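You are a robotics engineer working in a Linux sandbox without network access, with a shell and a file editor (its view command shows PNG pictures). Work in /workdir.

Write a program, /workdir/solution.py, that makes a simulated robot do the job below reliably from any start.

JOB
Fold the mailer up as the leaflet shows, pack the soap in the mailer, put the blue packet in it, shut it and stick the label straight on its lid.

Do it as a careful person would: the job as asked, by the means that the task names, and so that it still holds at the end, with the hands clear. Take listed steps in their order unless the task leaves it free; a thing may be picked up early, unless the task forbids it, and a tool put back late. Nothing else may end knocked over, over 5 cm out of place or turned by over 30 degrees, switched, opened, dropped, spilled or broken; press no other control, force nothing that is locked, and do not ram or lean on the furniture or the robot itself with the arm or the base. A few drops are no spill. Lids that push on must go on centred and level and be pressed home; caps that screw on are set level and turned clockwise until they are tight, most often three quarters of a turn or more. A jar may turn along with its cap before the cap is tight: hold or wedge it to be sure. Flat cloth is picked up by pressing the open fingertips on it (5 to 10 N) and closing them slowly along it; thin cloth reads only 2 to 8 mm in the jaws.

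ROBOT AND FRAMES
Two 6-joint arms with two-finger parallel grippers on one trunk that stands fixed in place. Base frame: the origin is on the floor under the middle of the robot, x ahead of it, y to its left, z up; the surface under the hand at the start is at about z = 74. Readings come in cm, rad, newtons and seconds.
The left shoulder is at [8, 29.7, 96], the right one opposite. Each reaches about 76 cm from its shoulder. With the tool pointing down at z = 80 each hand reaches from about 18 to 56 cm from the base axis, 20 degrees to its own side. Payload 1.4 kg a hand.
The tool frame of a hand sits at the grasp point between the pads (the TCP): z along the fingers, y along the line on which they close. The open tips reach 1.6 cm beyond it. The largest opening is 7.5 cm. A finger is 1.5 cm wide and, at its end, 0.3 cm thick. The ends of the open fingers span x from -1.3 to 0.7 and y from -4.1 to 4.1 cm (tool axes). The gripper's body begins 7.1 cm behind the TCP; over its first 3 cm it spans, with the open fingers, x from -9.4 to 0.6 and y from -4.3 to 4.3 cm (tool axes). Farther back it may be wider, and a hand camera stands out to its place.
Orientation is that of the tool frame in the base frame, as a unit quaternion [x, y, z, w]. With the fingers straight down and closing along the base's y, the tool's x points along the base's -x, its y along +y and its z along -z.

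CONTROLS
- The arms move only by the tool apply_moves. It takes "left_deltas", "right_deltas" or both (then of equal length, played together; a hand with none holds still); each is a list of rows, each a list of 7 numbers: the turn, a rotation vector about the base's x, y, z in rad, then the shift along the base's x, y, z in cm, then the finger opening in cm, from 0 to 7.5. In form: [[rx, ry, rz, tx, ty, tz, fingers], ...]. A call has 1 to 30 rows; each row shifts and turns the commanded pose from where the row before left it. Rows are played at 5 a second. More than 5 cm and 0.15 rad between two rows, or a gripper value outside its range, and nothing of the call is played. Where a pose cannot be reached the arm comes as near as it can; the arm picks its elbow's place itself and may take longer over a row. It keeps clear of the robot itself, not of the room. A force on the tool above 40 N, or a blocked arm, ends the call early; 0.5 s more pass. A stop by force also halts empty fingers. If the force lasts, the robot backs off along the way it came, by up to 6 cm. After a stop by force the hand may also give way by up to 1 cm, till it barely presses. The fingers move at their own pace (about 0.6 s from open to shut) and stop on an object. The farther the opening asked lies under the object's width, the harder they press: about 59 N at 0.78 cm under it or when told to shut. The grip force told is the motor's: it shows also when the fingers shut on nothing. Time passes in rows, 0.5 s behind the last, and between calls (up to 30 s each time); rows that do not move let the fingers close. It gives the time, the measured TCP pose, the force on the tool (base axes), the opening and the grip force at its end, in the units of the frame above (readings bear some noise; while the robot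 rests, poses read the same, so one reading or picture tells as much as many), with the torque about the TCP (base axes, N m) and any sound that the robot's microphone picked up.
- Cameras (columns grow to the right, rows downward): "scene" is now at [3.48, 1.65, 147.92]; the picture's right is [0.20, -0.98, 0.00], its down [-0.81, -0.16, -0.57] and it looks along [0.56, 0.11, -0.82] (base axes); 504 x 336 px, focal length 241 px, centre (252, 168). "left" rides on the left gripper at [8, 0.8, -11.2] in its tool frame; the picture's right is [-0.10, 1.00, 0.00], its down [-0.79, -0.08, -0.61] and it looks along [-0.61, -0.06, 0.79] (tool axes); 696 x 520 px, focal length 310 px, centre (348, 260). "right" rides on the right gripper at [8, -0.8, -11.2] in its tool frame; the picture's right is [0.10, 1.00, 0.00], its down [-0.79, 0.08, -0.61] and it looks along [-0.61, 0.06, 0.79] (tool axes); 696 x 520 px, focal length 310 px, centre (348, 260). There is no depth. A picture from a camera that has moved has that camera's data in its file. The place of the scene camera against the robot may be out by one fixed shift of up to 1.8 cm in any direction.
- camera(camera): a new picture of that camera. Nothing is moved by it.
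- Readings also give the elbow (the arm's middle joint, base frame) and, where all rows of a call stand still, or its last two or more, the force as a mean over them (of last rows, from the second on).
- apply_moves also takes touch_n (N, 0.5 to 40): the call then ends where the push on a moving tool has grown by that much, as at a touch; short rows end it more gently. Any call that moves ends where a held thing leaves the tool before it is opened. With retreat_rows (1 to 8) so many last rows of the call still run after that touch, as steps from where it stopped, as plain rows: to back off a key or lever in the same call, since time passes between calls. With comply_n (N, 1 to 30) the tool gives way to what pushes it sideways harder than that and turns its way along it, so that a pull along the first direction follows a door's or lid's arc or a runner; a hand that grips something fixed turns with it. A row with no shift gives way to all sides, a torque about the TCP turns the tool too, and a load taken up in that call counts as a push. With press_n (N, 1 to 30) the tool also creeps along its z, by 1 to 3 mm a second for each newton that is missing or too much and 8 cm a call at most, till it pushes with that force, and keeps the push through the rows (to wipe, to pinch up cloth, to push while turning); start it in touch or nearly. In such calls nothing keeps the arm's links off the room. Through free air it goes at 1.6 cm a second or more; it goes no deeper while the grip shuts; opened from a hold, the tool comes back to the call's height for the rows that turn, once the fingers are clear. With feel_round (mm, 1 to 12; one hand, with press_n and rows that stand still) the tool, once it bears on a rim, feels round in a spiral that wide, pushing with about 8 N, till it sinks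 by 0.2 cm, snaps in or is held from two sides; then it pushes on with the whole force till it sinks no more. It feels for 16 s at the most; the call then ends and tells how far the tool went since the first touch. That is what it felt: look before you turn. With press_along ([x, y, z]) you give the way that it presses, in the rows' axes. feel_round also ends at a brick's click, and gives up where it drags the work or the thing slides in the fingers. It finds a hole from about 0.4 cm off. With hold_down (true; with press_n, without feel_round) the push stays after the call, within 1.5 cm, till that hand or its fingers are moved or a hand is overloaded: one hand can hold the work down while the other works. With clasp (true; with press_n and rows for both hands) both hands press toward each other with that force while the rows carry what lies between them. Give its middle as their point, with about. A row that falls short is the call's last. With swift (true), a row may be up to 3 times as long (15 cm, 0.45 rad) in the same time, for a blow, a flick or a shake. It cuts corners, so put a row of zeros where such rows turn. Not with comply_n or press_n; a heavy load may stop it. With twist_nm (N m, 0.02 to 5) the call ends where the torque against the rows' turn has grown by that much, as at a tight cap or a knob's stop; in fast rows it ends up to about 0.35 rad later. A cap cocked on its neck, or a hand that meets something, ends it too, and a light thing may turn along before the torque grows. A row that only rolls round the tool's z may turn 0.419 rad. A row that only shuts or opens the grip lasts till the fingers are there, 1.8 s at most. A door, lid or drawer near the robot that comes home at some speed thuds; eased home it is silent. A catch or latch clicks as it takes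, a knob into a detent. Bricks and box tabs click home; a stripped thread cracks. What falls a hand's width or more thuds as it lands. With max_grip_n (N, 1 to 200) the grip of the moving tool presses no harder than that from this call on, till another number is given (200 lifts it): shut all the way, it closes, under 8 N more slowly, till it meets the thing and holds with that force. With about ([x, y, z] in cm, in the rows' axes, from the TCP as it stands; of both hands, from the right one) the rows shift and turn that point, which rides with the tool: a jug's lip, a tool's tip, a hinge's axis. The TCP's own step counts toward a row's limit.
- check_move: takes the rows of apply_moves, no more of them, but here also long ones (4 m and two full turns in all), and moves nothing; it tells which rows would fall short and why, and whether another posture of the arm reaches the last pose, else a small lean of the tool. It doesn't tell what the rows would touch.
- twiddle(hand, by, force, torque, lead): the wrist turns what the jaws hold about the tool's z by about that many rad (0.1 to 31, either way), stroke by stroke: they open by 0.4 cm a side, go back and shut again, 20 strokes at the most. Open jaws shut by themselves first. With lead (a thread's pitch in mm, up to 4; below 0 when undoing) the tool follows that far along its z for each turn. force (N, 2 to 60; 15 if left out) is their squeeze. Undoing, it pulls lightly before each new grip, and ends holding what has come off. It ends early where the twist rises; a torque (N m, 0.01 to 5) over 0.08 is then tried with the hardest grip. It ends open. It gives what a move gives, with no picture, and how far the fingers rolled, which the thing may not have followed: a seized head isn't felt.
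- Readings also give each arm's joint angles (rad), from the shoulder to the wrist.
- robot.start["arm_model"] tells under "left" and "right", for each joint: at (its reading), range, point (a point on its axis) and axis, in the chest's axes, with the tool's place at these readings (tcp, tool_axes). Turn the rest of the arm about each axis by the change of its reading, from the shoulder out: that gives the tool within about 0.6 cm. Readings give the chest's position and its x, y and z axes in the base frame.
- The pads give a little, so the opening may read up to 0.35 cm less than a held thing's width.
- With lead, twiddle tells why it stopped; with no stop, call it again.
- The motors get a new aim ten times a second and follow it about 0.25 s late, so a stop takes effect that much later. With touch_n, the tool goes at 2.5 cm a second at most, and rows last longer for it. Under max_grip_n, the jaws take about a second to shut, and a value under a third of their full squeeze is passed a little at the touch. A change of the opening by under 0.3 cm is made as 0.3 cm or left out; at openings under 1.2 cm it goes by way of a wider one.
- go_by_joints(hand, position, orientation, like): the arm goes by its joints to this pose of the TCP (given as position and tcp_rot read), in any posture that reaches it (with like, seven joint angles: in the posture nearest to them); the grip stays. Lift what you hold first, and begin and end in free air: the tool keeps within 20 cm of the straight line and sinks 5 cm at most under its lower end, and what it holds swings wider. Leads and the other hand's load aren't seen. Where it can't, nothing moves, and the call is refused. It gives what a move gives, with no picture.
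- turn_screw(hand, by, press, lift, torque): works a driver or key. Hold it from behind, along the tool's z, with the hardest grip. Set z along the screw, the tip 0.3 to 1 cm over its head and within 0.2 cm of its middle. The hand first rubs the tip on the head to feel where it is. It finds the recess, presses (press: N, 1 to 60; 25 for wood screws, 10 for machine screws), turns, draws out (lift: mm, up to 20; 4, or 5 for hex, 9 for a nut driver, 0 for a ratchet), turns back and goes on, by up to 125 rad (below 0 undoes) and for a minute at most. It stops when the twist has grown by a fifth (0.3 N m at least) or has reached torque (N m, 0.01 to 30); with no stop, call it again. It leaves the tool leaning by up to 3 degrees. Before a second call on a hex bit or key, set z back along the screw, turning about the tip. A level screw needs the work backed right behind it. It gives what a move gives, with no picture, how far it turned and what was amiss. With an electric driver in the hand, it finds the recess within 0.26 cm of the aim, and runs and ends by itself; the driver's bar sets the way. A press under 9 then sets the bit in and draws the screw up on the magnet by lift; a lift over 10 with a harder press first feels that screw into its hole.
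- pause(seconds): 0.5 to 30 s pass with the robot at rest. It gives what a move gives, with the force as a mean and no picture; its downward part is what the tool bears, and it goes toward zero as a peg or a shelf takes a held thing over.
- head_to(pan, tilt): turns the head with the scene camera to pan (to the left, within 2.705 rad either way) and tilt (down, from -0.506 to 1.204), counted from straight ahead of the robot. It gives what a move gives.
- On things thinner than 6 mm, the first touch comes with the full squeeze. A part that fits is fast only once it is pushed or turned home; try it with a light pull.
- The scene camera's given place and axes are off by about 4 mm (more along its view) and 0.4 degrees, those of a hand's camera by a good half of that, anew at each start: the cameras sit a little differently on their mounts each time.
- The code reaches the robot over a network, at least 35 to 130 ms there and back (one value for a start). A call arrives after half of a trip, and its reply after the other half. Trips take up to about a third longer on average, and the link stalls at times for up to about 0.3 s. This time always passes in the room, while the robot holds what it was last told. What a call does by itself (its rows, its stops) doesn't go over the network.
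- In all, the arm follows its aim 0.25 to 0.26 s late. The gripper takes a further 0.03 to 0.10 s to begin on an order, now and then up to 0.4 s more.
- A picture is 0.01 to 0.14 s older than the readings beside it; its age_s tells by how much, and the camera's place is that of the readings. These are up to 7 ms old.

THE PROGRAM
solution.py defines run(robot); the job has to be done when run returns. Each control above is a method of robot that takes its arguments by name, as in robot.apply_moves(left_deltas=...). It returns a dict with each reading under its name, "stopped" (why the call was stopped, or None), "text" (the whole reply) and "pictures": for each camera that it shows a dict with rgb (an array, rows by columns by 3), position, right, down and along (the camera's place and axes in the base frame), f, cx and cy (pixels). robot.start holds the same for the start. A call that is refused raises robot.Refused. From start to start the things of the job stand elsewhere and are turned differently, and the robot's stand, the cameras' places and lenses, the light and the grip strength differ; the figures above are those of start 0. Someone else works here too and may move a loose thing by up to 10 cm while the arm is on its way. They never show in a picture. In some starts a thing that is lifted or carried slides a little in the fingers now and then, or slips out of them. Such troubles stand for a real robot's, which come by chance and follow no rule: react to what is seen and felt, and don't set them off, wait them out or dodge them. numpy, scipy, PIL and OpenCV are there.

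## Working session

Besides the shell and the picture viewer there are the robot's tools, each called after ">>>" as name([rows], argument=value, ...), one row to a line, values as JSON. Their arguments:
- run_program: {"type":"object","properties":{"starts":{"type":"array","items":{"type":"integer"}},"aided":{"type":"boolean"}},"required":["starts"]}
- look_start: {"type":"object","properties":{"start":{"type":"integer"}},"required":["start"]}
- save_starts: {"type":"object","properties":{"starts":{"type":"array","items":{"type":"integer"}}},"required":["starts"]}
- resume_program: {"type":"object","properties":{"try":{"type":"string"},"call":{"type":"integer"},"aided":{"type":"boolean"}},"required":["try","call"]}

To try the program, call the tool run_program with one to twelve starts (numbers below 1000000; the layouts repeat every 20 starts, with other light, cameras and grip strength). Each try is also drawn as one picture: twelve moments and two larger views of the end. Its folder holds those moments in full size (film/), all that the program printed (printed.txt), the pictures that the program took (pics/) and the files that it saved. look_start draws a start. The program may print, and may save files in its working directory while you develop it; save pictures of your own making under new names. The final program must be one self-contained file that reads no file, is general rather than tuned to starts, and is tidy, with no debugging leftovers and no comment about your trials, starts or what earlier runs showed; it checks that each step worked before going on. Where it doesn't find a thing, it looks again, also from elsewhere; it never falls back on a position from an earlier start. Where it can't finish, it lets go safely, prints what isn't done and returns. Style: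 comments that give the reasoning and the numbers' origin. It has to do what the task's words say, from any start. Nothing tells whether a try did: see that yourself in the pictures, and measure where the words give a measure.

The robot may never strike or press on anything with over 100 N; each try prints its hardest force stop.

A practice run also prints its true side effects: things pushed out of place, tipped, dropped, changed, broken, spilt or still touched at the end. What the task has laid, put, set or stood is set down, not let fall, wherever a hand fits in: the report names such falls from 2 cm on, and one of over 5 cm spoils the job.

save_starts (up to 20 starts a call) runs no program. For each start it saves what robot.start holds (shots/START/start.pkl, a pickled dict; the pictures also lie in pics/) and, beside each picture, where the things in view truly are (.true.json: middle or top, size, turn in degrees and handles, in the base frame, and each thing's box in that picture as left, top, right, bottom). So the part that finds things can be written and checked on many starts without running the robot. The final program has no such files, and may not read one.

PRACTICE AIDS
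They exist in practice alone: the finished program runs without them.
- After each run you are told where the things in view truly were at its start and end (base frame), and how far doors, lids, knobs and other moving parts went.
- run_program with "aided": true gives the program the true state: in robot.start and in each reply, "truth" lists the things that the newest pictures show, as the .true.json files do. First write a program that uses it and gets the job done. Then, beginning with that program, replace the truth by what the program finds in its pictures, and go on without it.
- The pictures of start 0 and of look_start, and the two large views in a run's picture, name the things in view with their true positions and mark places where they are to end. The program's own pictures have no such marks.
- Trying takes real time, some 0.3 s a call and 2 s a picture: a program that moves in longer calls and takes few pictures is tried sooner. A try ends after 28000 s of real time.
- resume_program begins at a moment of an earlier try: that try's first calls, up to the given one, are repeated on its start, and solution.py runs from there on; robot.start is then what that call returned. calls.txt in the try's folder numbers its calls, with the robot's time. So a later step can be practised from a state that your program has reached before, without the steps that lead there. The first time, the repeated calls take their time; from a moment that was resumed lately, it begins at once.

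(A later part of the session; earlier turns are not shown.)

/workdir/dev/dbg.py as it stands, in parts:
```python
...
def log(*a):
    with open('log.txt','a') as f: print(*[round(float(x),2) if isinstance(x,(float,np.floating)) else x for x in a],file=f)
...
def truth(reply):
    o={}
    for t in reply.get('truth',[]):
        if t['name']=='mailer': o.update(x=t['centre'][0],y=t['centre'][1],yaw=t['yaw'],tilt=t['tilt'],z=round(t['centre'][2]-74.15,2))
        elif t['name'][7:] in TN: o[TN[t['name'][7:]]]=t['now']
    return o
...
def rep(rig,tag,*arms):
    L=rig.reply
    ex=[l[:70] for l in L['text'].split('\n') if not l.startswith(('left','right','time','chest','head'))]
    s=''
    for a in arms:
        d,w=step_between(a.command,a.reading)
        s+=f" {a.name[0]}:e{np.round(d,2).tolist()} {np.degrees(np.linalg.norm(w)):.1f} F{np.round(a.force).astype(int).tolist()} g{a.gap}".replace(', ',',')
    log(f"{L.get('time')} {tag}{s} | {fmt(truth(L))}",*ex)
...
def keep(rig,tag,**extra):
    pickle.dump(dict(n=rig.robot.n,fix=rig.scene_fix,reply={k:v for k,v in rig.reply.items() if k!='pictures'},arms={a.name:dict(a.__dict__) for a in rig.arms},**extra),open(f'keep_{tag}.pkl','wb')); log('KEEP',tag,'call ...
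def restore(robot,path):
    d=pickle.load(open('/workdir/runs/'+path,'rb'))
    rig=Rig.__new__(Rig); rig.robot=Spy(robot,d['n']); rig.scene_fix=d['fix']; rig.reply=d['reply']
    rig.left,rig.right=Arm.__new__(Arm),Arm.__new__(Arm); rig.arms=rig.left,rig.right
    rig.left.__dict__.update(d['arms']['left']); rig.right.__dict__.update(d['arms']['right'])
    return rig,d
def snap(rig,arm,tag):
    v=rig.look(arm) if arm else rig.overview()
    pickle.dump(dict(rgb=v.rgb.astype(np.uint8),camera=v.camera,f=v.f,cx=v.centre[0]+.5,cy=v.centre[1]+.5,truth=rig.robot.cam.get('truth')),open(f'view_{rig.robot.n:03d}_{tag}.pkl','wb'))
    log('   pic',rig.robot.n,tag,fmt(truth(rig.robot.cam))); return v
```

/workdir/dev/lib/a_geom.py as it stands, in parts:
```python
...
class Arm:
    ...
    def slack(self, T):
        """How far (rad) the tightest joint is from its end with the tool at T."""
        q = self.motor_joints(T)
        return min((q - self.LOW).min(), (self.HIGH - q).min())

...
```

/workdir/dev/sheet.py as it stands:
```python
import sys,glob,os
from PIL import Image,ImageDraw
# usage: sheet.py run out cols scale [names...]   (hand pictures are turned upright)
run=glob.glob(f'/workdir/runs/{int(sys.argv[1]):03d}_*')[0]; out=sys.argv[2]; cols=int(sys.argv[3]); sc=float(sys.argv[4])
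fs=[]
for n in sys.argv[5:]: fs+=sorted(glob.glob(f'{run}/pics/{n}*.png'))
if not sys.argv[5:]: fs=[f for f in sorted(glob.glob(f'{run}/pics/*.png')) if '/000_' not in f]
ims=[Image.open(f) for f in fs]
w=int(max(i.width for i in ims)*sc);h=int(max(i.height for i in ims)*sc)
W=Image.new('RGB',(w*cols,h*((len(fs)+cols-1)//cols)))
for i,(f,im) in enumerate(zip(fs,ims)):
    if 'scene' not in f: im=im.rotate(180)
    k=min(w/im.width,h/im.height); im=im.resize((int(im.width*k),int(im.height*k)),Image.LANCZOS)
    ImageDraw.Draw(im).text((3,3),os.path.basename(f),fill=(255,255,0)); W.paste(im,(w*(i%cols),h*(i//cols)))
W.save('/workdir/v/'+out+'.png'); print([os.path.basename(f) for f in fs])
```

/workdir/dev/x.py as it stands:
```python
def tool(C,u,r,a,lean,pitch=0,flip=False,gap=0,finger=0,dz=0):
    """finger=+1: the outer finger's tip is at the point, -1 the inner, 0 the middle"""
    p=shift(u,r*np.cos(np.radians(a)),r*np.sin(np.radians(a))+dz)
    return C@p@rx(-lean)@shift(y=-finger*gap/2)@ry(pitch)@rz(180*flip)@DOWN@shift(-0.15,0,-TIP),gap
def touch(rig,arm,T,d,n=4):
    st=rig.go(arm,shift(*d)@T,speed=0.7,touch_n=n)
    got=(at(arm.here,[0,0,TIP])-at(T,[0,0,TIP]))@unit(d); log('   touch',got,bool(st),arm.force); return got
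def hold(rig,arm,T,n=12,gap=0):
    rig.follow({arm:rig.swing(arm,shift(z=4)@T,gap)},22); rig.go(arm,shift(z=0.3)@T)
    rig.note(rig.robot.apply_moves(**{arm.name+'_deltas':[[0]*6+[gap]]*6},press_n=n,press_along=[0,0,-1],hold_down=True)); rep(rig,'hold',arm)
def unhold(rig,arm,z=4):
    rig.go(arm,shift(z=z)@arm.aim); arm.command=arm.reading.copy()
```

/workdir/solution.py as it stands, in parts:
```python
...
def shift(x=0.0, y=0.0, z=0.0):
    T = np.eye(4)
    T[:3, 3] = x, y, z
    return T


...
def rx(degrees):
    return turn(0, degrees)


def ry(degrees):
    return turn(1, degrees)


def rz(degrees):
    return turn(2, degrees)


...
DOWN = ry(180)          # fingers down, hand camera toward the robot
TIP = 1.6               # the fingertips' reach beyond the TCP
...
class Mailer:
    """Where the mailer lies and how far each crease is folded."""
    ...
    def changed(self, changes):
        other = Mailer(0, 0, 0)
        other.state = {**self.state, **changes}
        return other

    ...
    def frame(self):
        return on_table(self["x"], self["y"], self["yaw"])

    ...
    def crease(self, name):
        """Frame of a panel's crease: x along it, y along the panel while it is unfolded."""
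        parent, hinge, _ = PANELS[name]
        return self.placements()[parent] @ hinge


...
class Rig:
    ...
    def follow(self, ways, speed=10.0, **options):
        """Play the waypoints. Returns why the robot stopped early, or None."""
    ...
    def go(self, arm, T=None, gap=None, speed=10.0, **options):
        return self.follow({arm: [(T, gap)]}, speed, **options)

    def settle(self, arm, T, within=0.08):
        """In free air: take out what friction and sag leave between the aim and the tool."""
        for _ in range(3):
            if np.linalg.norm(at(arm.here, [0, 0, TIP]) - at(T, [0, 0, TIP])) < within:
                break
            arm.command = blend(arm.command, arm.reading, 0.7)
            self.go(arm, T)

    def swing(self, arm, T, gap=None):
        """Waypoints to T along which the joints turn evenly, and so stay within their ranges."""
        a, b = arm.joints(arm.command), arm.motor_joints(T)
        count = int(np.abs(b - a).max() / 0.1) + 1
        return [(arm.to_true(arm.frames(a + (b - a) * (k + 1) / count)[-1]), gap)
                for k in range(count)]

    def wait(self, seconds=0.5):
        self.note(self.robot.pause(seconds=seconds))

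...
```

View /workdir/shots/3/pics/000_scene.png

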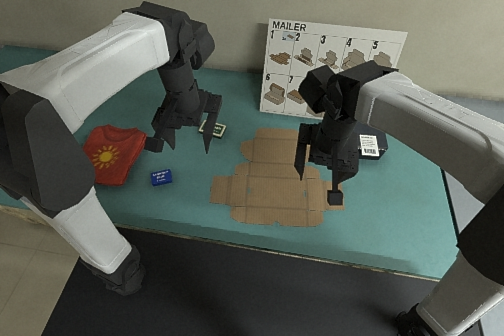

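View /workdir/v/leaf.png

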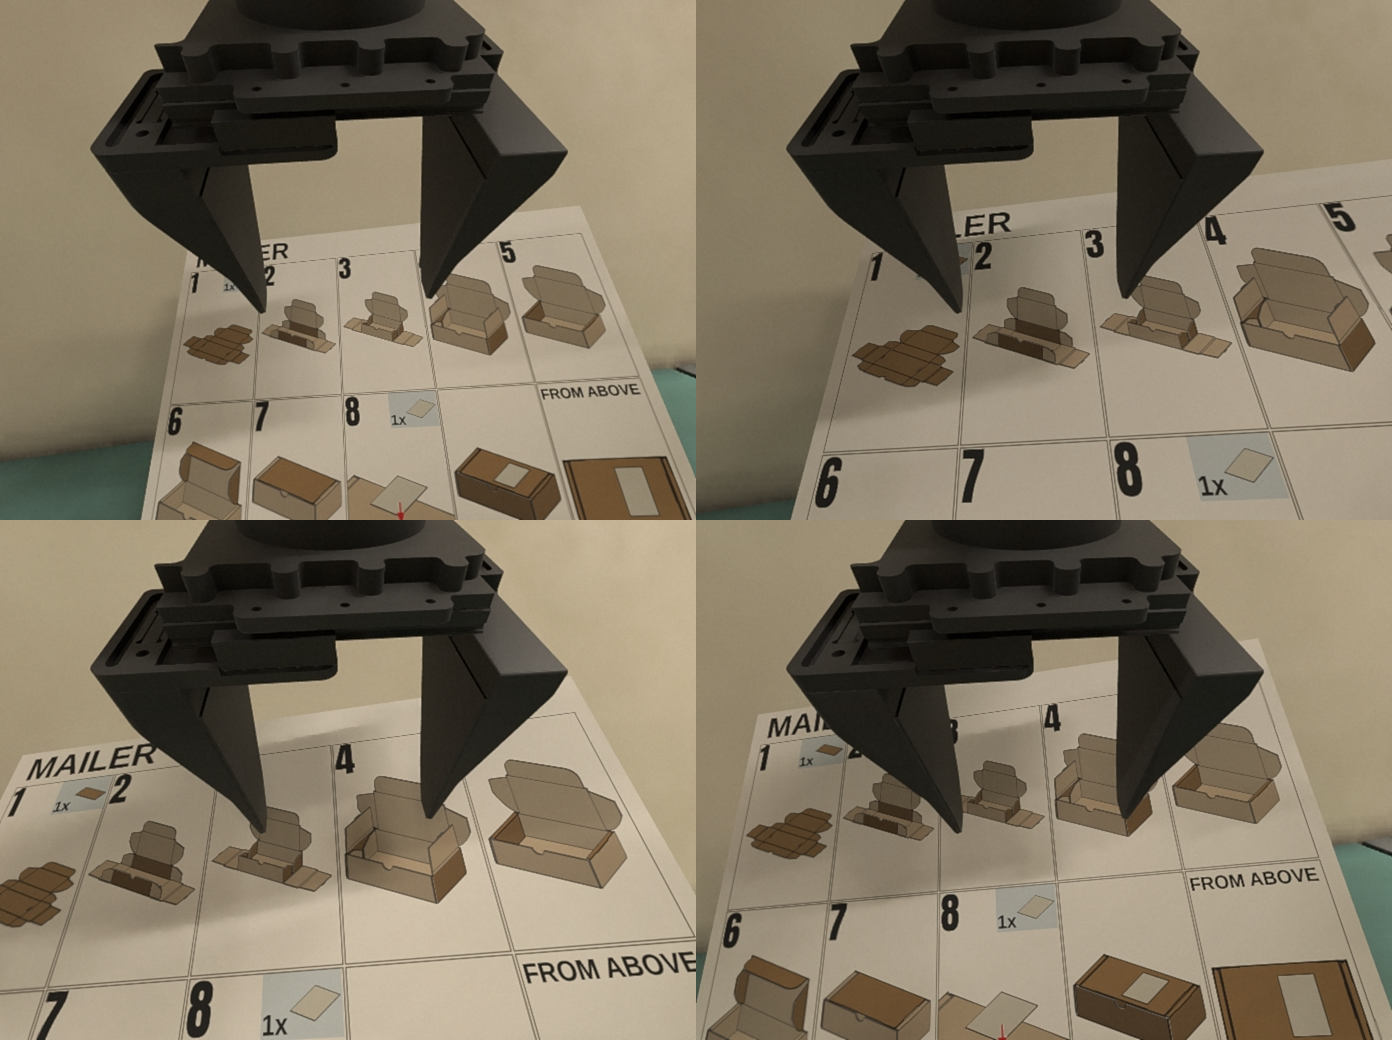

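View /workdir/v/blank.png

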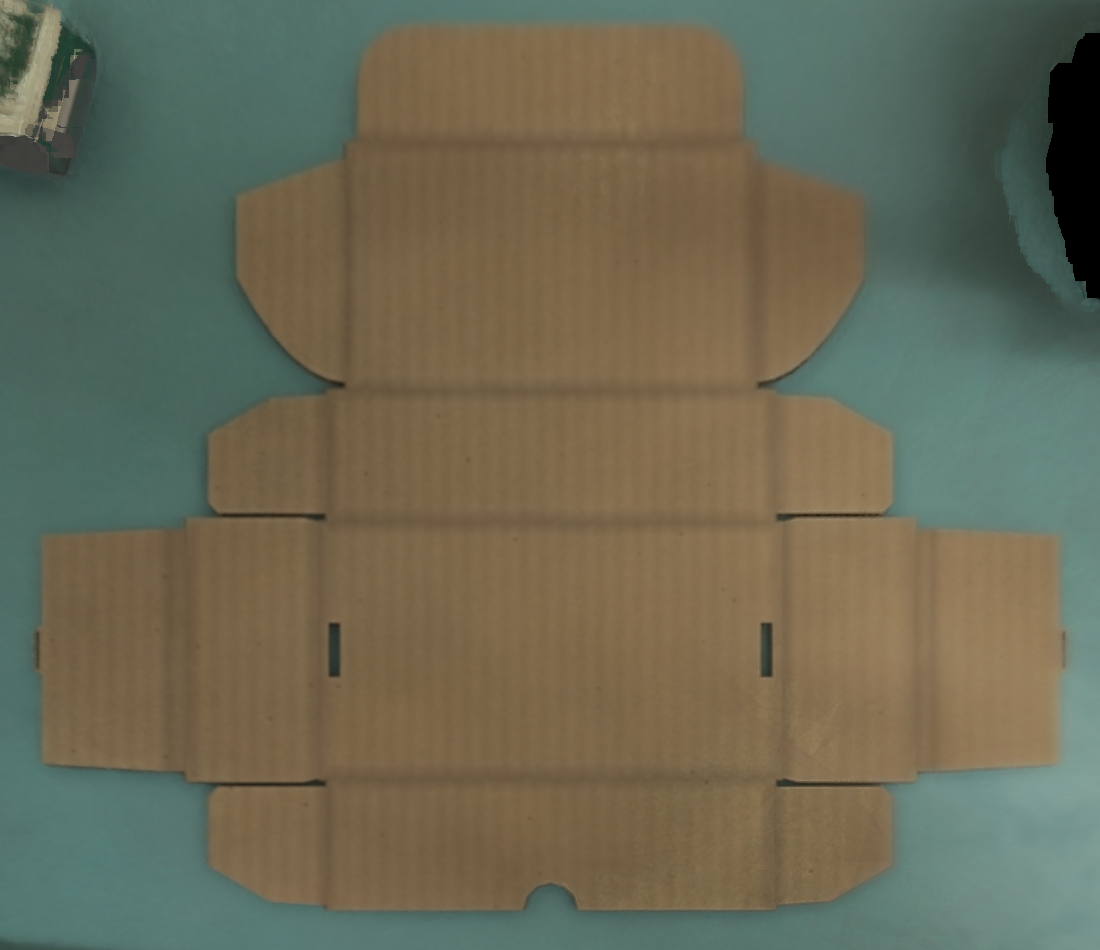

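View /workdir/runs/012_start3/film.png

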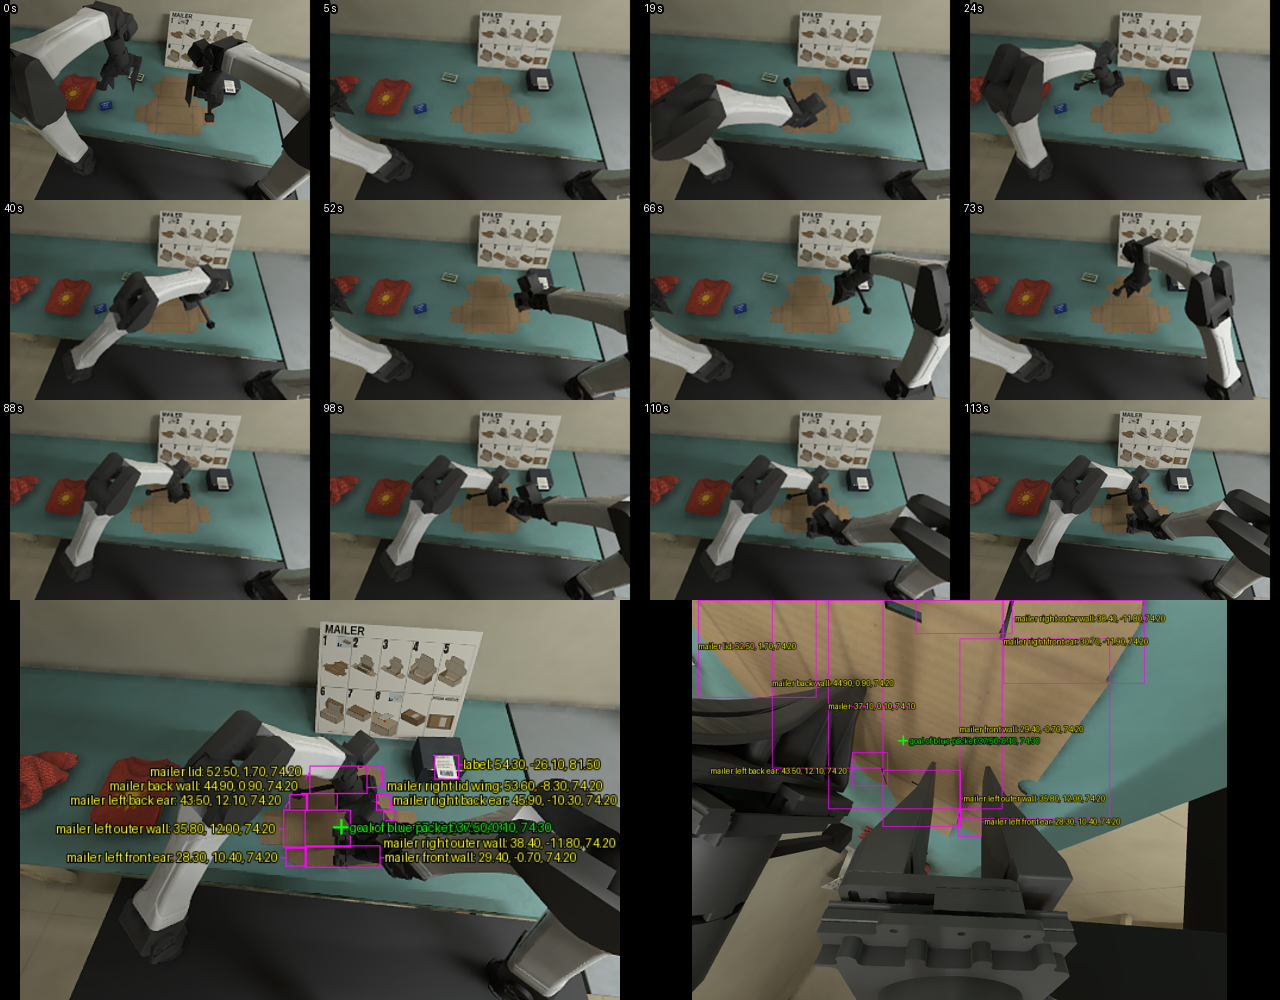

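```bash
cd /workdir; cat > dev/e.py <<'EOF'
def run(robot):
    rig,d=restore(robot,'011_start3/keep_cal.pkl'); m=Mailer(0,0,0).changed(d['m']); L,R=rig.arms
    hold(rig,L,m.frame@shift(3,4,0.3)@ry(-25)@DOWN@shift(z=-TIP))
    C=m.crease('front'); k=dict(pitch=-25,flip=False); lean=5
    T,g=tool(C,-3,5.7,0,lean,gap=3,finger=1,**k)
    rig.follow({R:rig.swing(R,shift(z=4)@T,3)},22); rig.go(R,shift(z=0.8)@T); rig.settle(R,shift(z=0.8)@T)
    z0=0.8-touch(rig,R,shift(z=0.8)@T,[0,0,-1.4]); rep(rig,'touched',R)
    snap(rig,R,'a')
    for clear in (0.1,0.0,0.2):
        dz=z0+clear
        P=lambda r,a,lean,g=3,f=1: tool(C,-3,r,a,lean,gap=g,finger=f,dz=dz,**k)
        rig.follow({R:[P(5.7,15,lean),P(5.7,0,lean),(None,None)]},2); rep(rig,f'down{clear}',R)
        rig.follow({R:[P(5.2,0,lean)]},1.5); rep(rig,'push',R)
        rig.follow({R:[P(4.7,0,lean)]},1.5); rep(rig,'push',R)
        for a,r in ((5,4.7),(12,4.7),(22,4.7),(35,4.7),(50,4.7),(55,3.2)):
            rig.follow({R:[P(r,a,lean+a*0.4)]},2); rep(rig,f'lift{a}',R)
        if truth(rig.reply).get('front',0)>20: break
    else: return
    rig.follow({R:[P(3,65,25,0)]*4},max_grip_n=15); rep(rig,'grip',R)
    unhold(rig,L); rig.go(L,m.frame@shift(-14,-4,10)@rz(-90)@ry(-10)@rz(90)@rx(-20)@DOWN); snap(rig,L,'a'); rig.wait(); keep(rig,'pinch',m=m.state,dz=dz)
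    cur=65
    for A,wait in((70,0),(90,0),(90,10),(110,0),(125,0),(125,10)):
        rig.follow({R:[P(3,a,90-a,0) for a in np.linspace(cur,A,6)]})
        if wait: rig.wait(wait)
        rep(rig,f'fold{A}',R)
        rig.follow({R:[P(3,A,90-A,4,0)]+[P(3.5,a,90-a,6,0) for a in np.linspace(A,max(A-30,60),4)]}); rep(rig,'rel')
        rig.wait(5); rep(rig,'+5')
        cur=max(60,truth(rig.reply).get('front',60))
        rig.follow({R:[P(3,cur,90-cur,6,0)]+[P(3,cur,90-cur,0,0)]*4})
    snap(rig,L,'a')
EOF
cat > dev/mk.sh <<'EOF'
#!/bin/bash
cd /workdir; cat dev/lib/*.py dev/dbg.py "$@" > solution.py; python3 -c "import ast;ast.parse(open('solution.py').read())"
EOF
dev/mk.sh dev/x.py dev/e.py
```

```text
(no output)
```

>>> resume_program(try="011_start3", call=37, aided=true)

```text
start 3: the program ran to its end; ended at 152 s after 38 calls; force stops 0; side effects: pk box is still touched; picture: runs/013_start3/film.png
truly, at the start (base frame, cm): mailer middle [37.1, 0.1, 74.1], turned -84.0 degrees; soap middle [57.1, 25.3, 74.9], turned -99.0 degrees; mailer inside top [37.5, 0.1, 74.3], turned -84.0 degrees; blue packet middle [35.8, 36.7, 74.8], turned -66.0 degrees; label middle [54.3, -26.1, 81.5], turned -86.0 degrees; mailer right front ear middle [30.6, -11.9, 74.1], turned to -0.0 degrees (shut 90.0, open 0.0); mailer right outer wall middle [38.3, -11.8, 74.1], turned to -0.0 degrees (shut 90.0, open 0.0); mailer front wall middle [29.3, -0.7, 74.1], turned to 0.0 degrees (shut 90.0, open 0.0); mailer right wall top middle [38.7, -14.8, 74.1], turned to -0.0 degrees (shut 90.0, open 0.0); mailer right inner wall middle [39.0, -17.7, 74.1], turned to 0.0 degrees (shut 90.0, open 0.0); mailer right back ear middle [45.9, -10.2, 74.1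], turned to 0.0 degrees (shut 90.0, open 0.0); mailer left inner wall middle [35.2, 17.9, 74.1], turned to -0.0 degrees (shut 90.0, open 0.0); mailer back wall middle [44.8, 0.9, 74.1], turned to -0.0 degrees (shut 90.0, open 0.0); mailer left wall top middle [35.5, 15.0, 74.1], turned to -0.0 degrees (shut 90.0, open 0.0); mailer left outer wall middle [35.8, 12.0, 74.1], turned to -0.0 degrees (shut 90.0, open 0.0); mailer left front ear middle [28.3, 10.4, 74.1], turned to -0.0 degrees (shut 90.0, open 0.0)
truly, at the end (base frame, cm): mailer middle [37.1, 0.1, 74.1], turned -84.0 degrees; soap middle [57.1, 25.3, 74.9], turned -99.0 degrees; mailer inside top [37.5, 0.1, 74.3], turned -84.0 degrees; blue packet middle [35.8, 36.7, 74.8], turned -66.0 degrees; label middle [54.3, -26.1, 81.5], turned -86.0 degrees; mailer back wall middle [44.9, 0.9, 74.1], turned to 0.0 degrees (shut 90.0, open 0.0); mailer front wall middle [29.4, -0.8, 74.2], turned to 0.8 degrees (shut 90.0, open 0.0); mailer right front ear middle [30.7, -11.9, 74.2], turned to -0.0 degrees (shut 90.0, open 0.0); mailer right back ear middle [45.9, -10.3, 74.1], turned to 0.0 degrees (shut 90.0, open 0.0); mailer right outer wall middle [38.4, -11.9, 74.1], turned to 0.0 degrees (shut 90.0, open 0.0); mailer lid middle [52.5, 1.7, 74.1], turned to -0.0 degrees (shut 90.0, open 0.0); mailer right wall top middle [38.7, -14.8, 74.2], turned to -0.0 degrees (shut 90.0, open 0.0); mailer right lid wing middle [53.6, -8.3, 74.1], turned to 0.0 degrees (shut 90.0, open 0.0); mailer left back ear middle [43.5, 12.0, 74.2], turned to 0.0 degrees (shut 90.0, open 0.0); mailer left outer wall middle [35.8, 12.0, 74.2], turned to 0.0 degrees (shut 90.0, open 0.0); mailer left front ear middle [28.3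, 10.4, 74.2], turned to -0.0 degrees (shut 90.0, open 0.0)
truly, parts that move: mailer right front ear turns from 90 (shut) to 0 (open) degrees: -0 at the start, -0 to -0 on the way, -0 at the end; mailer right outer wall turns from 90 (shut) to 0 (open) degrees: -0 at the start, -0 to -0 on the way, 0 at the end; mailer front wall turns from 90 (shut) to 0 (open) degrees: 0 at the start, 0 to 0.8 on the way, 0.8 at the end; mailer right wall top turns from 90 (shut) to 0 (open) degrees: -0 at the start, -0 to -0 on the way, -0 at the end; mailer right inner wall turns from 90 (shut) to 0 (open) degrees: 0 at the start, 0 to 0 on the way, -0 at the end; mailer right back ear turns from 90 (shut) to 0 (open) degrees: 0 at the start, 0 to 0 on the way, 0 at the end; mailer left inner wall turns from 90 (shut) to 0 (open) degrees: -0 at the start, -0 to -0 on the way, -0 at the end; mailer back wall turns from 90 (shut) to 0 (open) degrees: -0 at the start, -0 to -0 on the way, 0 at the end
```

```bash
cd /workdir; cat $(ls -d runs/* | tail -1)/log.txt
```

```text
91.4 hold l:e[-0.06,0.05,-0.08] 0.5 F[-2,2,13] g0.0 | x=37.1 y=0.1 yaw=-84
   touch 0.49 True [-0.3 -0.4  3. ]
105.4 touched r:e[0.0,0.0,0.0] 0.0 F[0,0,3] g3.0 | x=37.1 y=0.1 yaw=-84 stopped in row 7 (right hand): the force on the tool changed by as muc
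   pic 48 a x=37.1 y=0.1 yaw=-84
108.2 down0.1 r:e[0.06,0.03,0.12] 0.3 F[0,0,0] g3.0 | x=37.1 y=0.1 yaw=-84
109.2 push r:e[-0.19,-0.03,0.02] 0.6 F[0,0,0] g3.0 | x=37.1 y=0.1 yaw=-84
110.3 push r:e[-0.58,-0.09,-0.07] 1.7 F[-2,-1,2] g3.0 | x=37.1 y=0.1 yaw=-84
111.3 lift5 r:e[-0.67,-0.12,-0.22] 1.9 F[-1,1,0] g3.01 | x=37.1 y=0.1 yaw=-84 front=1
112.6 lift12 r:e[-0.07,0.17,-0.08] 0.7 F[0,-1,0] g3.0 | x=37.1 y=0.1 yaw=-84 front=1
114.1 lift22 r:e[-0.07,0.03,-0.08] 0.5 F[1,0,0] g3.0 | x=37.1 y=0.1 yaw=-84 front=1
115.8 lift35 r:e[-0.03,0.01,-0.11] 0.4 F[0,0,-2] g3.0 | x=37.1 y=0.1 yaw=-84 front=1
117.7 lift50 r:e[-0.12,0.05,-0.14] 0.8 F[0,1,0] g3.0 | x=37.1 y=0.1 yaw=-84 front=1
119.1 lift55 r:e[-0.2,0.07,-0.0] 0.6 F[0,0,1] g3.0 | x=37.1 y=0.1 yaw=-84 front=1
124.5 down0.0 r:e[0.05,0.05,0.0] 0.4 F[1,-1,1] g3.0 | x=37.1 y=0.1 yaw=-84 front=1
125.6 push r:e[-0.23,0.06,-0.02] 0.6 F[-2,0,1] g3.0 | x=37.1 y=0.1 yaw=-84
126.7 push r:e[-0.6,-0.04,0.0] 1.6 F[-2,0,3] g2.99 | x=37.1 y=0.1 yaw=-84
127.7 lift5 r:e[-0.63,-0.01,-0.22] 2.1 F[0,1,-2] g3.01 | x=37.1 y=0.1 yaw=-84 front=1
129.0 lift12 r:e[-0.09,0.1,-0.07] 1.0 F[-1,0,0] g3.0 | x=37.1 y=0.1 yaw=-84 front=1
130.5 lift22 r:e[-0.09,0.04,-0.02] 0.6 F[0,1,0] g3.0 | x=37.1 y=0.1 yaw=-84 front=1
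132.1 lift35 r:e[-0.04,0.05,-0.16] 0.6 F[0,1,0] g3.0 | x=37.1 y=0.1 yaw=-84 front=1
134.0 lift50 r:e[-0.02,0.11,-0.09] 0.8 F[0,0,0] g3.0 | x=37.1 y=0.1 yaw=-84 front=1
135.4 lift55 r:e[-0.1,0.17,0.04] 0.5 F[0,0,1] g3.0 | x=37.1 y=0.1 yaw=-84 front=1
140.9 down0.2 r:e[0.05,0.19,-0.07] 0.4 F[0,-1,1] g3.0 | x=37.1 y=0.1 yaw=-84 front=1
141.9 push r:e[-0.17,0.13,-0.08] 0.8 F[-1,-1,0] g3.0 | x=37.1 y=0.1 yaw=-84
143.0 push r:e[-0.57,0.11,-0.08] 1.8 F[-3,0,-1] g3.01 | x=37.1 y=0.1 yaw=-84 front=1
144.0 lift5 r:e[-0.59,0.02,-0.26] 2.3 F[0,1,-1] g3.01 | x=37.1 y=0.1 yaw=-84 front=1
145.3 lift12 r:e[-0.03,0.24,-0.14] 0.6 F[1,0,-1] g3.0 | x=37.1 y=0.1 yaw=-84 front=1
146.7 lift22 r:e[-0.1,0.18,-0.26] 0.7 F[1,1,-2] g3.0 | x=37.1 y=0.1 yaw=-84 front=1
148.5 lift35 r:e[-0.02,0.2,-0.25] 0.6 F[1,1,0] g3.0 | x=37.1 y=0.1 yaw=-84 front=1
150.3 lift50 r:e[-0.05,0.14,-0.16] 0.5 F[1,0,-1] g3.0 | x=37.1 y=0.1 yaw=-84 front=1
151.8 lift55 r:e[-0.1,0.28,-0.08] 0.5 F[0,1,0] g3.0 | x=37.1 y=0.1 yaw=-84 front=1
```

```bash
cd /workdir; ls runs/008_start3; cat runs/008_start3/printed.txt | cut -c1-260 | head -60; cat runs/008_start3/log.txt 2>/dev/null | cut -c1-260 | head -60; python3 dev/sheet.py 13 a 1 1.5 0
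```

```text
calls.txt
film
film.png
log.txt
pics
printed.txt
solution.py
1.6 go l [25. 35. 92.] err [-0.02  0.19  0.06] 0.2 F [-0.4, 0.7, 1.0] Fo [-0.1, -0.8, 0.2] g 0.0 [37.1, 0.1, 74.1] -84.0 0  
3.7 go r [ 25. -35.  92.] err [-0.02  0.05  0.  ] 0.4 F [0.8, 0.0, 0.2] Fo [0.5, -0.9, 0.4] g 3.04 [37.1, 0.1, 74.1] -84.0 0  
left hand would fall short: row 10, 11, 12, 13, 14, 15 (row 10: joint 4 at its end (1 is at the shoulder); short by 2.2 cm and 0.0 rad; no clear posture reaches the last pose from here)
   cam scene [37.1, 0.1, 74.1] -84.0 0 
7.1 go r [30.16 -4.65 77.  ] err [-0.01 -0.06  0.23] 0.4 F [-0.8, -0.6, 0.5] Fo [1.0, 0.0, 0.6] g 7.47 [37.1, 0.1, 74.1] -84.0 0  
10.1 touch r [30.16 -4.65 75.68] err [0.01 0.06 0.  ] 0.2 F [-0.7, 0.4, 0.2] Fo [-0.3, 0.7, -0.3] g 7.47 [37.1, 0.1, 74.1] -84.0 0  ['stopped in row 12 ']
   cam right [37.1, 0.1, 74.1] -84.0 0 
11.1 go r [30.16 -4.65 75.28] err [-0.01  0.04  0.32] 0.3 F [-1.2, 0.4, 7.6] Fo [0.1, -0.1, -0.4] g 7.47 [37.1, 0.1, 74.1] -84.0 0  
[0.03, 0.3, -0.02]
12.0 go r [30.41 -4.63 75.28] err [-0.29 -0.06  0.32] 0.7 F [-1.6, -0.1, 6.1] Fo [0.9, -0.7, 1.0] g 6.97 [37.1, 0.1, 74.1] -84.0 0  
13.4 go r [30.66 -4.6  75.28] err [-0.56 -0.1   0.29] 1.1 F [-1.8, -0.8, 7.0] Fo [0.8, 0.6, -0.2] g 6.48 [37.1, 0.1, 74.1] -84.0 0  
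14.7 go r [30.85 -4.58 75.28] err [-0.76 -0.12  0.21] 2.2 F [-2.2, -0.6, 7.1] Fo [0.1, -0.8, 0.1] g 6.09 [37.1, 0.1, 74.1] -84.0 0  
16.1 go r [31.06 -4.56 75.38] err [-0.4  -0.1   0.15] 1.0 F [-2.6, 0.0, 4.0] Fo [-0.2, 0.2, -0.2] g 5.79 [37.6, 0.1, 74.2] -84.0 0  
16.9 go r [31.15 -4.55 75.53] err [-0.31 -0.09  0.2 ] 0.8 F [-2.1, -0.9, 3.2] Fo [-0.1, -0.1, 0.0] g 5.78 [37.8, 0.1, 74.2] -84.0 0  
18.3 go r [31.47 -4.51 75.73] err [-0.37 -0.07  0.37] 0.7 F [-2.2, -0.1, 5.4] Fo [-0.2, -0.4, 0.1] g 5.46 [37.8, 0.1, 74.1] -84.0 0  
19.4 go r [32.   -4.46 76.07] err [-0.49 -0.05  0.63] 1.1 F [-1.7, 0.5, 8.4] Fo [-0.3, -0.5, -0.2] g 5.14 [37.7, 0.1, 74.1] -84.0 0  
   cam right [37.7, 0.1, 74.1] -84.0 0 
20.7 go r [32.   -4.46 76.07] err [-1.23 -0.07  1.08] 3.4 F [-2.9, 1.7, 13.3] Fo [0.7, 0.4, 0.8] g 7.45 [37.8, 0.1, 74.1] -84.0 0  
21.7 go r [32.   -4.46 82.07] err [-0.07  0.28 -0.25] 0.8 F [0.0, 0.5, 0.1] Fo [-0.3, 1.3, -0.2] g 7.5 [37.9, 0.1, 74.2] -83.0 0  
23.4 go r [ 39.4  -21.78  82.  ] err [ 0.07  0.19 -0.01] 0.3 F [1.3, 0.1, -0.2] Fo [0.1, -0.1, 0.0] g 7.5 [37.9, 0.1, 74.2] -83.0 0  
   cam scene [37.9, 0.1, 74.2] -83.0 0 
26.4 go l [37.29  5.06 77.5 ] err [ 0.01  0.15 -0.03] 0.7 F [-0.9, 1.1, -0.1] Fo [0.6, 0.0, -0.1] g 0.0 [37.9, 0.1, 74.2] -83.0 0  
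29.5 touch l [37.29  5.06 76.15] err [-0.02  0.28  0.  ] 0.7 F [0.9, -1.5, 1.7] Fo [0.0, 0.4, 0.1] g 0.0 [37.9, 0.1, 74.1] -83.0 0  ['stopped in row 12 ']
31.1 hold l [37.29  5.06 76.15] err [-0.1   0.28 -0.15] 0.7 F [-1.5, 0.8, 13.8] Fo [0.8, 0.9, -1.1] g 0.0 [37.9, 0.1, 74.1] -83.0 0  
34.2 go r [ 38.42 -20.55  77.8 ] err [0.17 0.08 0.01] 0.1 F [2.6, 0.7, -0.4] Fo [-0.9, 1.6, 13.3] g 4.0 [37.9, 0.1, 74.1] -83.0 0  
37.0 touch r [ 38.42 -20.55  76.63] err [0.05 0.12 0.  ] 0.3 F [0.8, 0.5, 1.2] Fo [-1.6, 1.1, 12.8] g 4.0 [37.9, 0.1, 74.1] -83.0 0  ['stopped in row 11 ']
37.8 go r [ 38.42 -20.55  76.71] err [ 0.05  0.15 -0.07] 0.2 F [1.2, 0.2, 0.9] Fo [-1.3, 0.4, 13.4] g 4.0 [37.9, 0.1, 74.1] -83.0 0  
40.8 touch r [ 38.29 -19.46  76.71] err [ 0.06  0.01 -0.1 ] 0.3 F [0.9, 0.4, -0.1] Fo [-0.9, 0.8, 13.1] g 4.0 [37.9, 0.1, 74.1] -83.0 0  ['stopped in row 12 ']
   cam right [37.9, 0.1, 74.1] -83.0 0 
41.8 go r [ 38.25 -19.16  76.71] err [ 0.05  0.03 -0.06] 0.1 F [-0.5, 0.0, 0.0] Fo [-1.7, 1.2, 11.8] g 4.0 [37.9, 0.1, 74.1] -83.0 0  
42.7 go r [ 38.24 -19.06  76.91] err [ 0.   -0.01 -0.15] 0.1 F [0.6, -1.7, 0.1] Fo [-0.9, 1.2, 13.0] g 4.01 [37.9, 0.1, 74.1] -83.0 0  
43.5 go r [ 38.23 -18.96  77.21] err [ 0.01 -0.11 -0.2 ] 0.1 F [0.0, -1.1, -1.0] Fo [-1.0, 0.7, 13.2] g 4.01 [37.9, 0.1, 74.1] -83.0 0 rowa=2 
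44.4 go r [ 38.2  -18.76  77.61] err [ 0.03 -0.24 -0.23] 0.5 F [-1.2, -2.3, -1.0] Fo [-1.0, 0.9, 13.2] g 4.01 [37.9, 0.1, 74.1] -83.0 0 riwa=1 rowa=3 rwto=1 
45.2 go r [ 38.15 -18.37  78.01] err [ 0.06 -0.51 -0.28] 1.4 F [-0.5, -3.0, -1.1] Fo [-0.9, 0.1, 14.0] g 4.02 [37.9, 0.1, 74.1] -83.0 0 riwa=2 rowa=3 rwto=2 
46.1 go r [ 38.03 -17.37  78.01] err [ 0.09 -1.35 -0.5 ] 3.7 F [1.7, -6.5, -0.8] Fo [-0.3, -0.3, 12.9] g 4.05 [37.9, 0.1, 74.1] -83.0 0 riwa=2 rowa=3 rwto=2 
47.1 go r [ 37.91 -16.38  78.01] err [-0.02 -1.7  -0.7 ] 5.1 F [1.3, -5.0, -0.6] Fo [-0.6, 0.8, 13.1] g 4.05 [37.9, 0.7, 74.1] -84.0 0 riwa=3 rowa=2 rwto=3 
   cam right [37.9, 0.7, 74.1] -84.0 0 riwa=3 rowa=2 rwto=3
['064_right.png']
```

```bash
cd /workdir; cat > dev/e.py <<'EOF'
def run(robot):
    rig,d=restore(robot,'011_start3/keep_cal.pkl'); m=Mailer(0,0,0).changed(d['m']); L,R=rig.arms
    hold(rig,L,m.frame@shift(3,4,0.3)@ry(-25)@DOWN@shift(z=-TIP),n=25)
    C=m.crease('front'); k=dict(pitch=-25,flip=False)
    for lean,clear,comp in ((5,0.12,1.2),(15,0.12,0.6),(15,0.12,1.2),(28,0.15,0.6),(28,0.15,1.2)):
        T,g=tool(C,-3,5.7,0,lean,gap=3,finger=1,**k)
        rig.follow({R:rig.swing(R,shift(z=4)@T,3)},22); rig.go(R,shift(z=0.8)@T); rig.settle(R,shift(z=0.8)@T)
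        z0=0.8-touch(rig,R,shift(z=0.8)@T,[0,0,-1.4])
        dz=z0+clear
        P=lambda r,a,lean,g=3,f=1: tool(C,-3,r,a,lean,gap=g,finger=f,dz=dz,**k)
        rig.follow({R:[P(5.7,4,lean),P(5.7,0,lean),(None,None)]},2); rep(rig,f'down{lean,clear,comp}',R)
        r=5.25-comp
        rig.follow({R:[P(r,0,lean)]},1.5); rep(rig,'push',R)
        for a in (4,8,14):
            rig.follow({R:[P(r,a*5.25/r,lean+a*0.4)]},2); rep(rig,f'lift{a}',R)
        if truth(rig.reply).get('front',0)>5: break
    else: return
    for a,r in ((22,4.6),(35,4.7),(50,4.7),(55,3.2)):
        rig.follow({R:[P(r,a,25)]},2); rep(rig,f'lift{a}',R)
    if truth(rig.reply).get('front',0)<20: return
    rig.follow({R:[P(3,65,25,0)]*4},max_grip_n=15); rep(rig,'grip',R)
    unhold(rig,L); rig.go(L,m.frame@shift(-14,-4,10)@rz(-90)@ry(-10)@rz(90)@rx(-20)@DOWN); snap(rig,L,'a'); rig.wait(); keep(rig,'pinch',m=m.state,dz=dz)
    cur=65
    for A,wait in((70,0),(90,0),(90,10),(110,0),(125,0),(125,10)):
        rig.follow({R:[P(3,a,90-a,0) for a in np.linspace(cur,A,6)]})
        if wait: rig.wait(wait)
        rep(rig,f'fold{A}',R)
        rig.follow({R:[P(3,A,90-A,4,0)]+[P(3.5,a,90-a,6,0) for a in np.linspace(A,max(A-30,60),4)]}); rep(rig,'rel')
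        rig.wait(5); rep(rig,'+5')
        cur=max(60,truth(rig.reply).get('front',60))
        rig.follow({R:[P(3,cur,90-cur,6,0)]+[P(3,cur,90-cur,0,0)]*4})
    snap(rig,L,'a')
EOF
dev/mk.sh dev/x.py dev/e.py; cat > dev/lg <<'EOF'
#!/bin/bash
cd /workdir; d=$(ls -d runs/* | tail -1); echo $d; cat $d/log.txt | tail -n ${1:-200} | cut -c1-${2:-250}; tail -n 8 $d/printed.txt
EOF
chmod +x dev/lg
```

```text
(no output)
```

>>> resume_program(try="011_start3", call=37, aided=true)

```text
start 3: the program ran to its end; ended at 154 s after 47 calls; force stops 0; side effects: pk box is still touched; picture: runs/014_start3/film.png
truly, at the start (base frame, cm): mailer middle [37.1, 0.1, 74.1], turned -84.0 degrees; soap middle [57.1, 25.3, 74.9], turned -99.0 degrees; mailer inside top [37.5, 0.1, 74.3], turned -84.0 degrees; blue packet middle [35.8, 36.7, 74.8], turned -66.0 degrees; label middle [54.3, -26.1, 81.5], turned -86.0 degrees; mailer right front ear middle [30.6, -11.9, 74.1], turned to -0.0 degrees (shut 90.0, open 0.0); mailer right outer wall middle [38.3, -11.8, 74.1], turned to -0.0 degrees (shut 90.0, open 0.0); mailer front wall middle [29.3, -0.7, 74.1], turned to 0.0 degrees (shut 90.0, open 0.0); mailer right wall top middle [38.7, -14.8, 74.1], turned to -0.0 degrees (shut 90.0, open 0.0); mailer right inner wall middle [39.0, -17.7, 74.1], turned to 0.0 degrees (shut 90.0, open 0.0); mailer right back ear middle [45.9, -10.2, 74.1], turned to 0.0 degrees (shut 90.0, open 0.0); mailer left inner wall middle [35.2, 17.9, 74.1], turned to -0.0 degrees (shut 90.0, open 0.0); mailer back wall middle [44.8, 0.9, 74.1], turned to -0.0 degrees (shut 90.0, open 0.0); mailer left wall top middle [35.5, 15.0, 74.1], turned to -0.0 degrees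 (shut 90.0, open 0.0); mailer left outer wall middle [35.8, 12.0, 74.1], turned to -0.0 degrees (shut 90.0, open 0.0); mailer left front ear middle [28.3, 10.4, 74.1], turned to -0.0 degrees (shut 90.0, open 0.0)
truly, at the end (base frame, cm): mailer middle [37.2, 0.0, 74.1], turned -84.0 degrees; soap middle [57.1, 25.3, 74.9], turned -99.0 degrees; mailer inside top [37.6, 0.0, 74.3], turned -84.0 degrees; blue packet middle [35.8, 36.7, 74.8], turned -66.0 degrees; label middle [54.3, -26.1, 81.5], turned -86.0 degrees; mailer back wall middle [44.9, 0.8, 74.1], turned to 0.0 degrees (shut 90.0, open 0.0); mailer front wall middle [29.4, -0.9, 74.2], turned to -0.0 degrees (shut 90.0, open 0.0); mailer right front ear middle [30.7, -12.0, 74.2], turned to 0.0 degrees (shut 90.0, open 0.0); mailer right back ear middle [46.0, -10.4, 74.1], turned to 0.0 degrees (shut 90.0, open 0.0); mailer right outer wall middle [38.4, -12.0, 74.2], turned to 0.0 degrees (shut 90.0, open 0.0); mailer lid middle [52.5, 1.6, 74.2], turned to -0.0 degrees (shut 90.0, open 0.0); mailer right wall top middle [38.8, -14.9, 74.2], turned to -0.0 degrees (shut 90.0, open 0.0); mailer right lid wing middle [53.7, -8.4, 74.2], turned to 0.0 degrees (shut 90.0, open 0.0); mailer left back ear middle [43.6, 12.0, 74.2], turned to 0.0 degrees (shut 90.0, open 0.0); mailer left outer wall middle [35.9, 11.9, 74.2], turned to 0.0 degrees (shut 90.0, open 0.0); mailer left front ear middle [28.3, 10.3, 74.2], turned to -0.0 degrees (shut 90.0, open 0.0)
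truly, parts that move: mailer right front ear turns from 90 (shut) to 0 (open) degrees: -0 at the start, -0 to -0 on the way, 0 at the end; mailer right outer wall turns from 90 (shut) to 0 (open) degrees: -0 at the start, -0 to -0 on the way, 0 at the end; mailer front wall turns from 90 (shut) to 0 (open) degrees: 0 at the start, 0 to 1.4 on the way, -0 at the end; mailer right wall top turns from 90 (shut) to 0 (open) degrees: -0 at the start, -0 to -0 on the way, -0 at the end; mailer right inner wall turns from 90 (shut) to 0 (open) degrees: 0 at the start, 0 to 0 on the way, -0 at the end; mailer right back ear turns from 90 (shut) to 0 (open) degrees: 0 at the start, 0 to 0 on the way, 0 at the end; mailer left inner wall turns from 90 (shut) to 0 (open) degrees: -0 at the start, -0 to -0 on the way, -0 at the end; mailer back wall turns from 90 (shut) to 0 (open) degrees: -0 at the start, -0 to -0 on the way, 0 at the end
```

```bash
cd /workdir; dev/lg
```

```text
runs/014_start3
91.4 hold l:e[-0.18,0.01,-0.3] 1.2 F[-3,5,26] g0.0 | x=37.1 y=0.1 yaw=-84
   touch 0.51 True [0.4 0.4 2.8]
105.0 down(5, 0.12, 1.2) r:e[0.01,0.02,0.06] 0.2 F[0,-1,1] g3.0 | x=37.1 y=0.1 yaw=-84
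106.8 push r:e[-1.13,-0.23,-0.05] 3.0 F[-5,-2,4] g3.0 | x=37.1 y=0.1 yaw=-84
107.9 lift4 r:e[-1.12,-0.2,-0.23] 3.2 F[-2,1,0] g3.02 | x=37.1 y=0.1 yaw=-84 front=1
108.9 lift8 r:e[-0.23,-0.08,-0.12] 0.7 F[1,0,0] g3.0 | x=37.1 y=0.1 yaw=-84 front=1
110.2 lift14 r:e[-0.05,-0.05,-0.07] 0.4 F[0,-1,0] g3.0 | x=37.1 y=0.1 yaw=-84 front=1
   touch 0.43 True [0.5 0.9 1.7]
116.4 down(15, 0.12, 0.6) r:e[0.09,-0.06,0.07] 0.4 F[0,0,0] g3.0 | x=37.1 y=0.1 yaw=-84 front=1
117.9 push r:e[-0.62,-0.21,-0.13] 1.9 F[-3,0,1] g3.01 | x=37.1 y=0.0 yaw=-84
118.9 lift4 r:e[-0.62,-0.22,-0.31] 2.0 F[0,1,-1] g3.01 | x=37.1 y=0.0 yaw=-84 front=1
120.0 lift8 r:e[-0.1,-0.09,-0.13] 0.8 F[-1,0,-2] g3.0 | x=37.1 y=0.0 yaw=-84 front=1
121.3 lift14 r:e[0.02,-0.11,-0.11] 0.3 F[1,0,-2] g3.0 | x=37.1 y=0.0 yaw=-84 front=1
   touch 0.43 True [-0.5  0.6  2.7]
127.9 down(15, 0.12, 1.2) r:e[0.06,0.06,0.03] 0.2 F[0,0,0] g3.0 | x=37.1 y=0.0 yaw=-84 front=1
129.7 push r:e[-1.12,-0.16,-0.17] 3.2 F[-5,-1,6] g3.03 | x=37.1 y=0.0 yaw=-84
130.9 lift4 r:e[-1.14,-0.13,-0.44] 3.6 F[-1,1,-1] g3.02 | x=37.1 y=0.0 yaw=-84
131.9 lift8 r:e[-1.18,-0.27,-0.51] 3.5 F[-2,-1,0] g3.02 | x=37.1 y=0.0 yaw=-84 front=1
133.3 lift14 r:e[-0.09,0.06,-0.1] 0.4 F[-1,0,0] g3.0 | x=37.1 y=0.0 yaw=-84 front=1
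   touch 0.39 True [-1.2 -1.3  4.9]
138.5 down(28, 0.15, 0.6) r:e[-0.05,0.03,0.04] 0.3 F[0,0,0] g3.0 | x=37.1 y=0.0 yaw=-84 front=1
139.9 push r:e[-0.65,-0.01,-0.13] 1.7 F[-8,-4,10] g3.01 | x=37.1 y=0.0 yaw=-84
141.1 lift4 r:e[-0.69,-0.14,-0.4] 2.0 F[-4,-1,0] g3.02 | x=37.1 y=0.0 yaw=-84
142.1 lift8 r:e[-0.12,0.02,-0.11] 0.8 F[0,0,0] g3.0 | x=37.1 y=0.0 yaw=-84
143.4 lift14 r:e[-0.07,-0.07,-0.01] 0.3 F[1,0,-1] g3.0 | x=37.1 y=0.0 yaw=-84
   touch 0.35 True [-2.1 -1.   4.1]
149.2 down(28, 0.15, 1.2) r:e[0.0,-0.0,-0.04] 0.1 F[0,-1,1] g3.0 | x=37.1 y=0.0 yaw=-84
151.0 push r:e[-1.14,-0.17,-0.24] 2.8 F[-17,-10,30] g3.02 | x=37.2 y=0.0 yaw=-84
152.1 lift4 r:e[-1.21,-0.14,-0.52] 3.4 F[-6,-3,9] g3.02 | x=37.2 y=0.0 yaw=-84
153.2 lift8 r:e[-1.24,-0.15,-0.73] 3.9 F[-2,0,-1] g3.02 | x=37.2 y=0.0 yaw=-84 front=1
154.4 lift14 r:e[-0.14,0.06,-0.14] 0.7 F[1,0,-1] g3.0 | x=37.2 y=0.0 yaw=-84
```

```bash
cd /workdir; cat > dev/e.py <<'EOF'
def run(robot):
    rig,d=restore(robot,'011_start3/keep_cal.pkl'); m=Mailer(0,0,0).changed(d['m']); L,R=rig.arms
    hold(rig,L,m.frame@shift(-3,0,0.3)@ry(-25)@DOWN@shift(z=-TIP),n=20)
    C=m.crease('side+'); k=dict(pitch=0,flip=True); lean=25; u=0
    T,g=tool(C,u,11.7,0,lean,gap=3,finger=1,**k); log(R.slack(T), T)
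    if R.slack(T)<0: k['flip']=False; T,g=tool(C,u,11.7,0,lean,gap=3,finger=1,**k); log(R.slack(T))
    rig.follow({R:rig.swing(R,shift(z=4)@T,3)},22); rig.go(R,shift(z=0.8)@T); rig.settle(R,shift(z=0.8)@T)
    z0=0.8-touch(rig,R,shift(z=0.8)@T,[0,0,-1.4])
    dz=z0+0.1
    P=lambda r,a,lean,g=3,f=1: tool(C,u,r,a,lean,gap=g,finger=f,dz=dz,**k)
    for att in range(3):
        rig.follow({R:[P(12,2,lean),P(11.7,0,lean),(None,None)]},2); rep(rig,f'down',R)
        r=10.4
        rig.follow({R:[P(r,0,lean)]},1.5); rep(rig,'push',R)
        if att==0: snap(rig,L,'a')
        for a in (2,4,7,10,15,22):
            rig.follow({R:[P(r,a,lean+a*0.4)]},2); rep(rig,f'lift{a}',R); log('    ',{k:v for k,v in truth(rig.reply).items() if k in('side+','rim+','inner+')},rig.reply['right_wrist_torque'])
        snap(rig,L,'a')
        rig.follow({R:[P(13,22,lean)]},3); rep(rig,f'off',R); rig.wait(3); rep(rig,'+3')
        if truth(rig.reply).get('side+',0)>4: break
    keep(rig,'side',m=m.state,dz=dz)
EOF
dev/mk.sh dev/x.py dev/e.py
```

```text
(no output)
```

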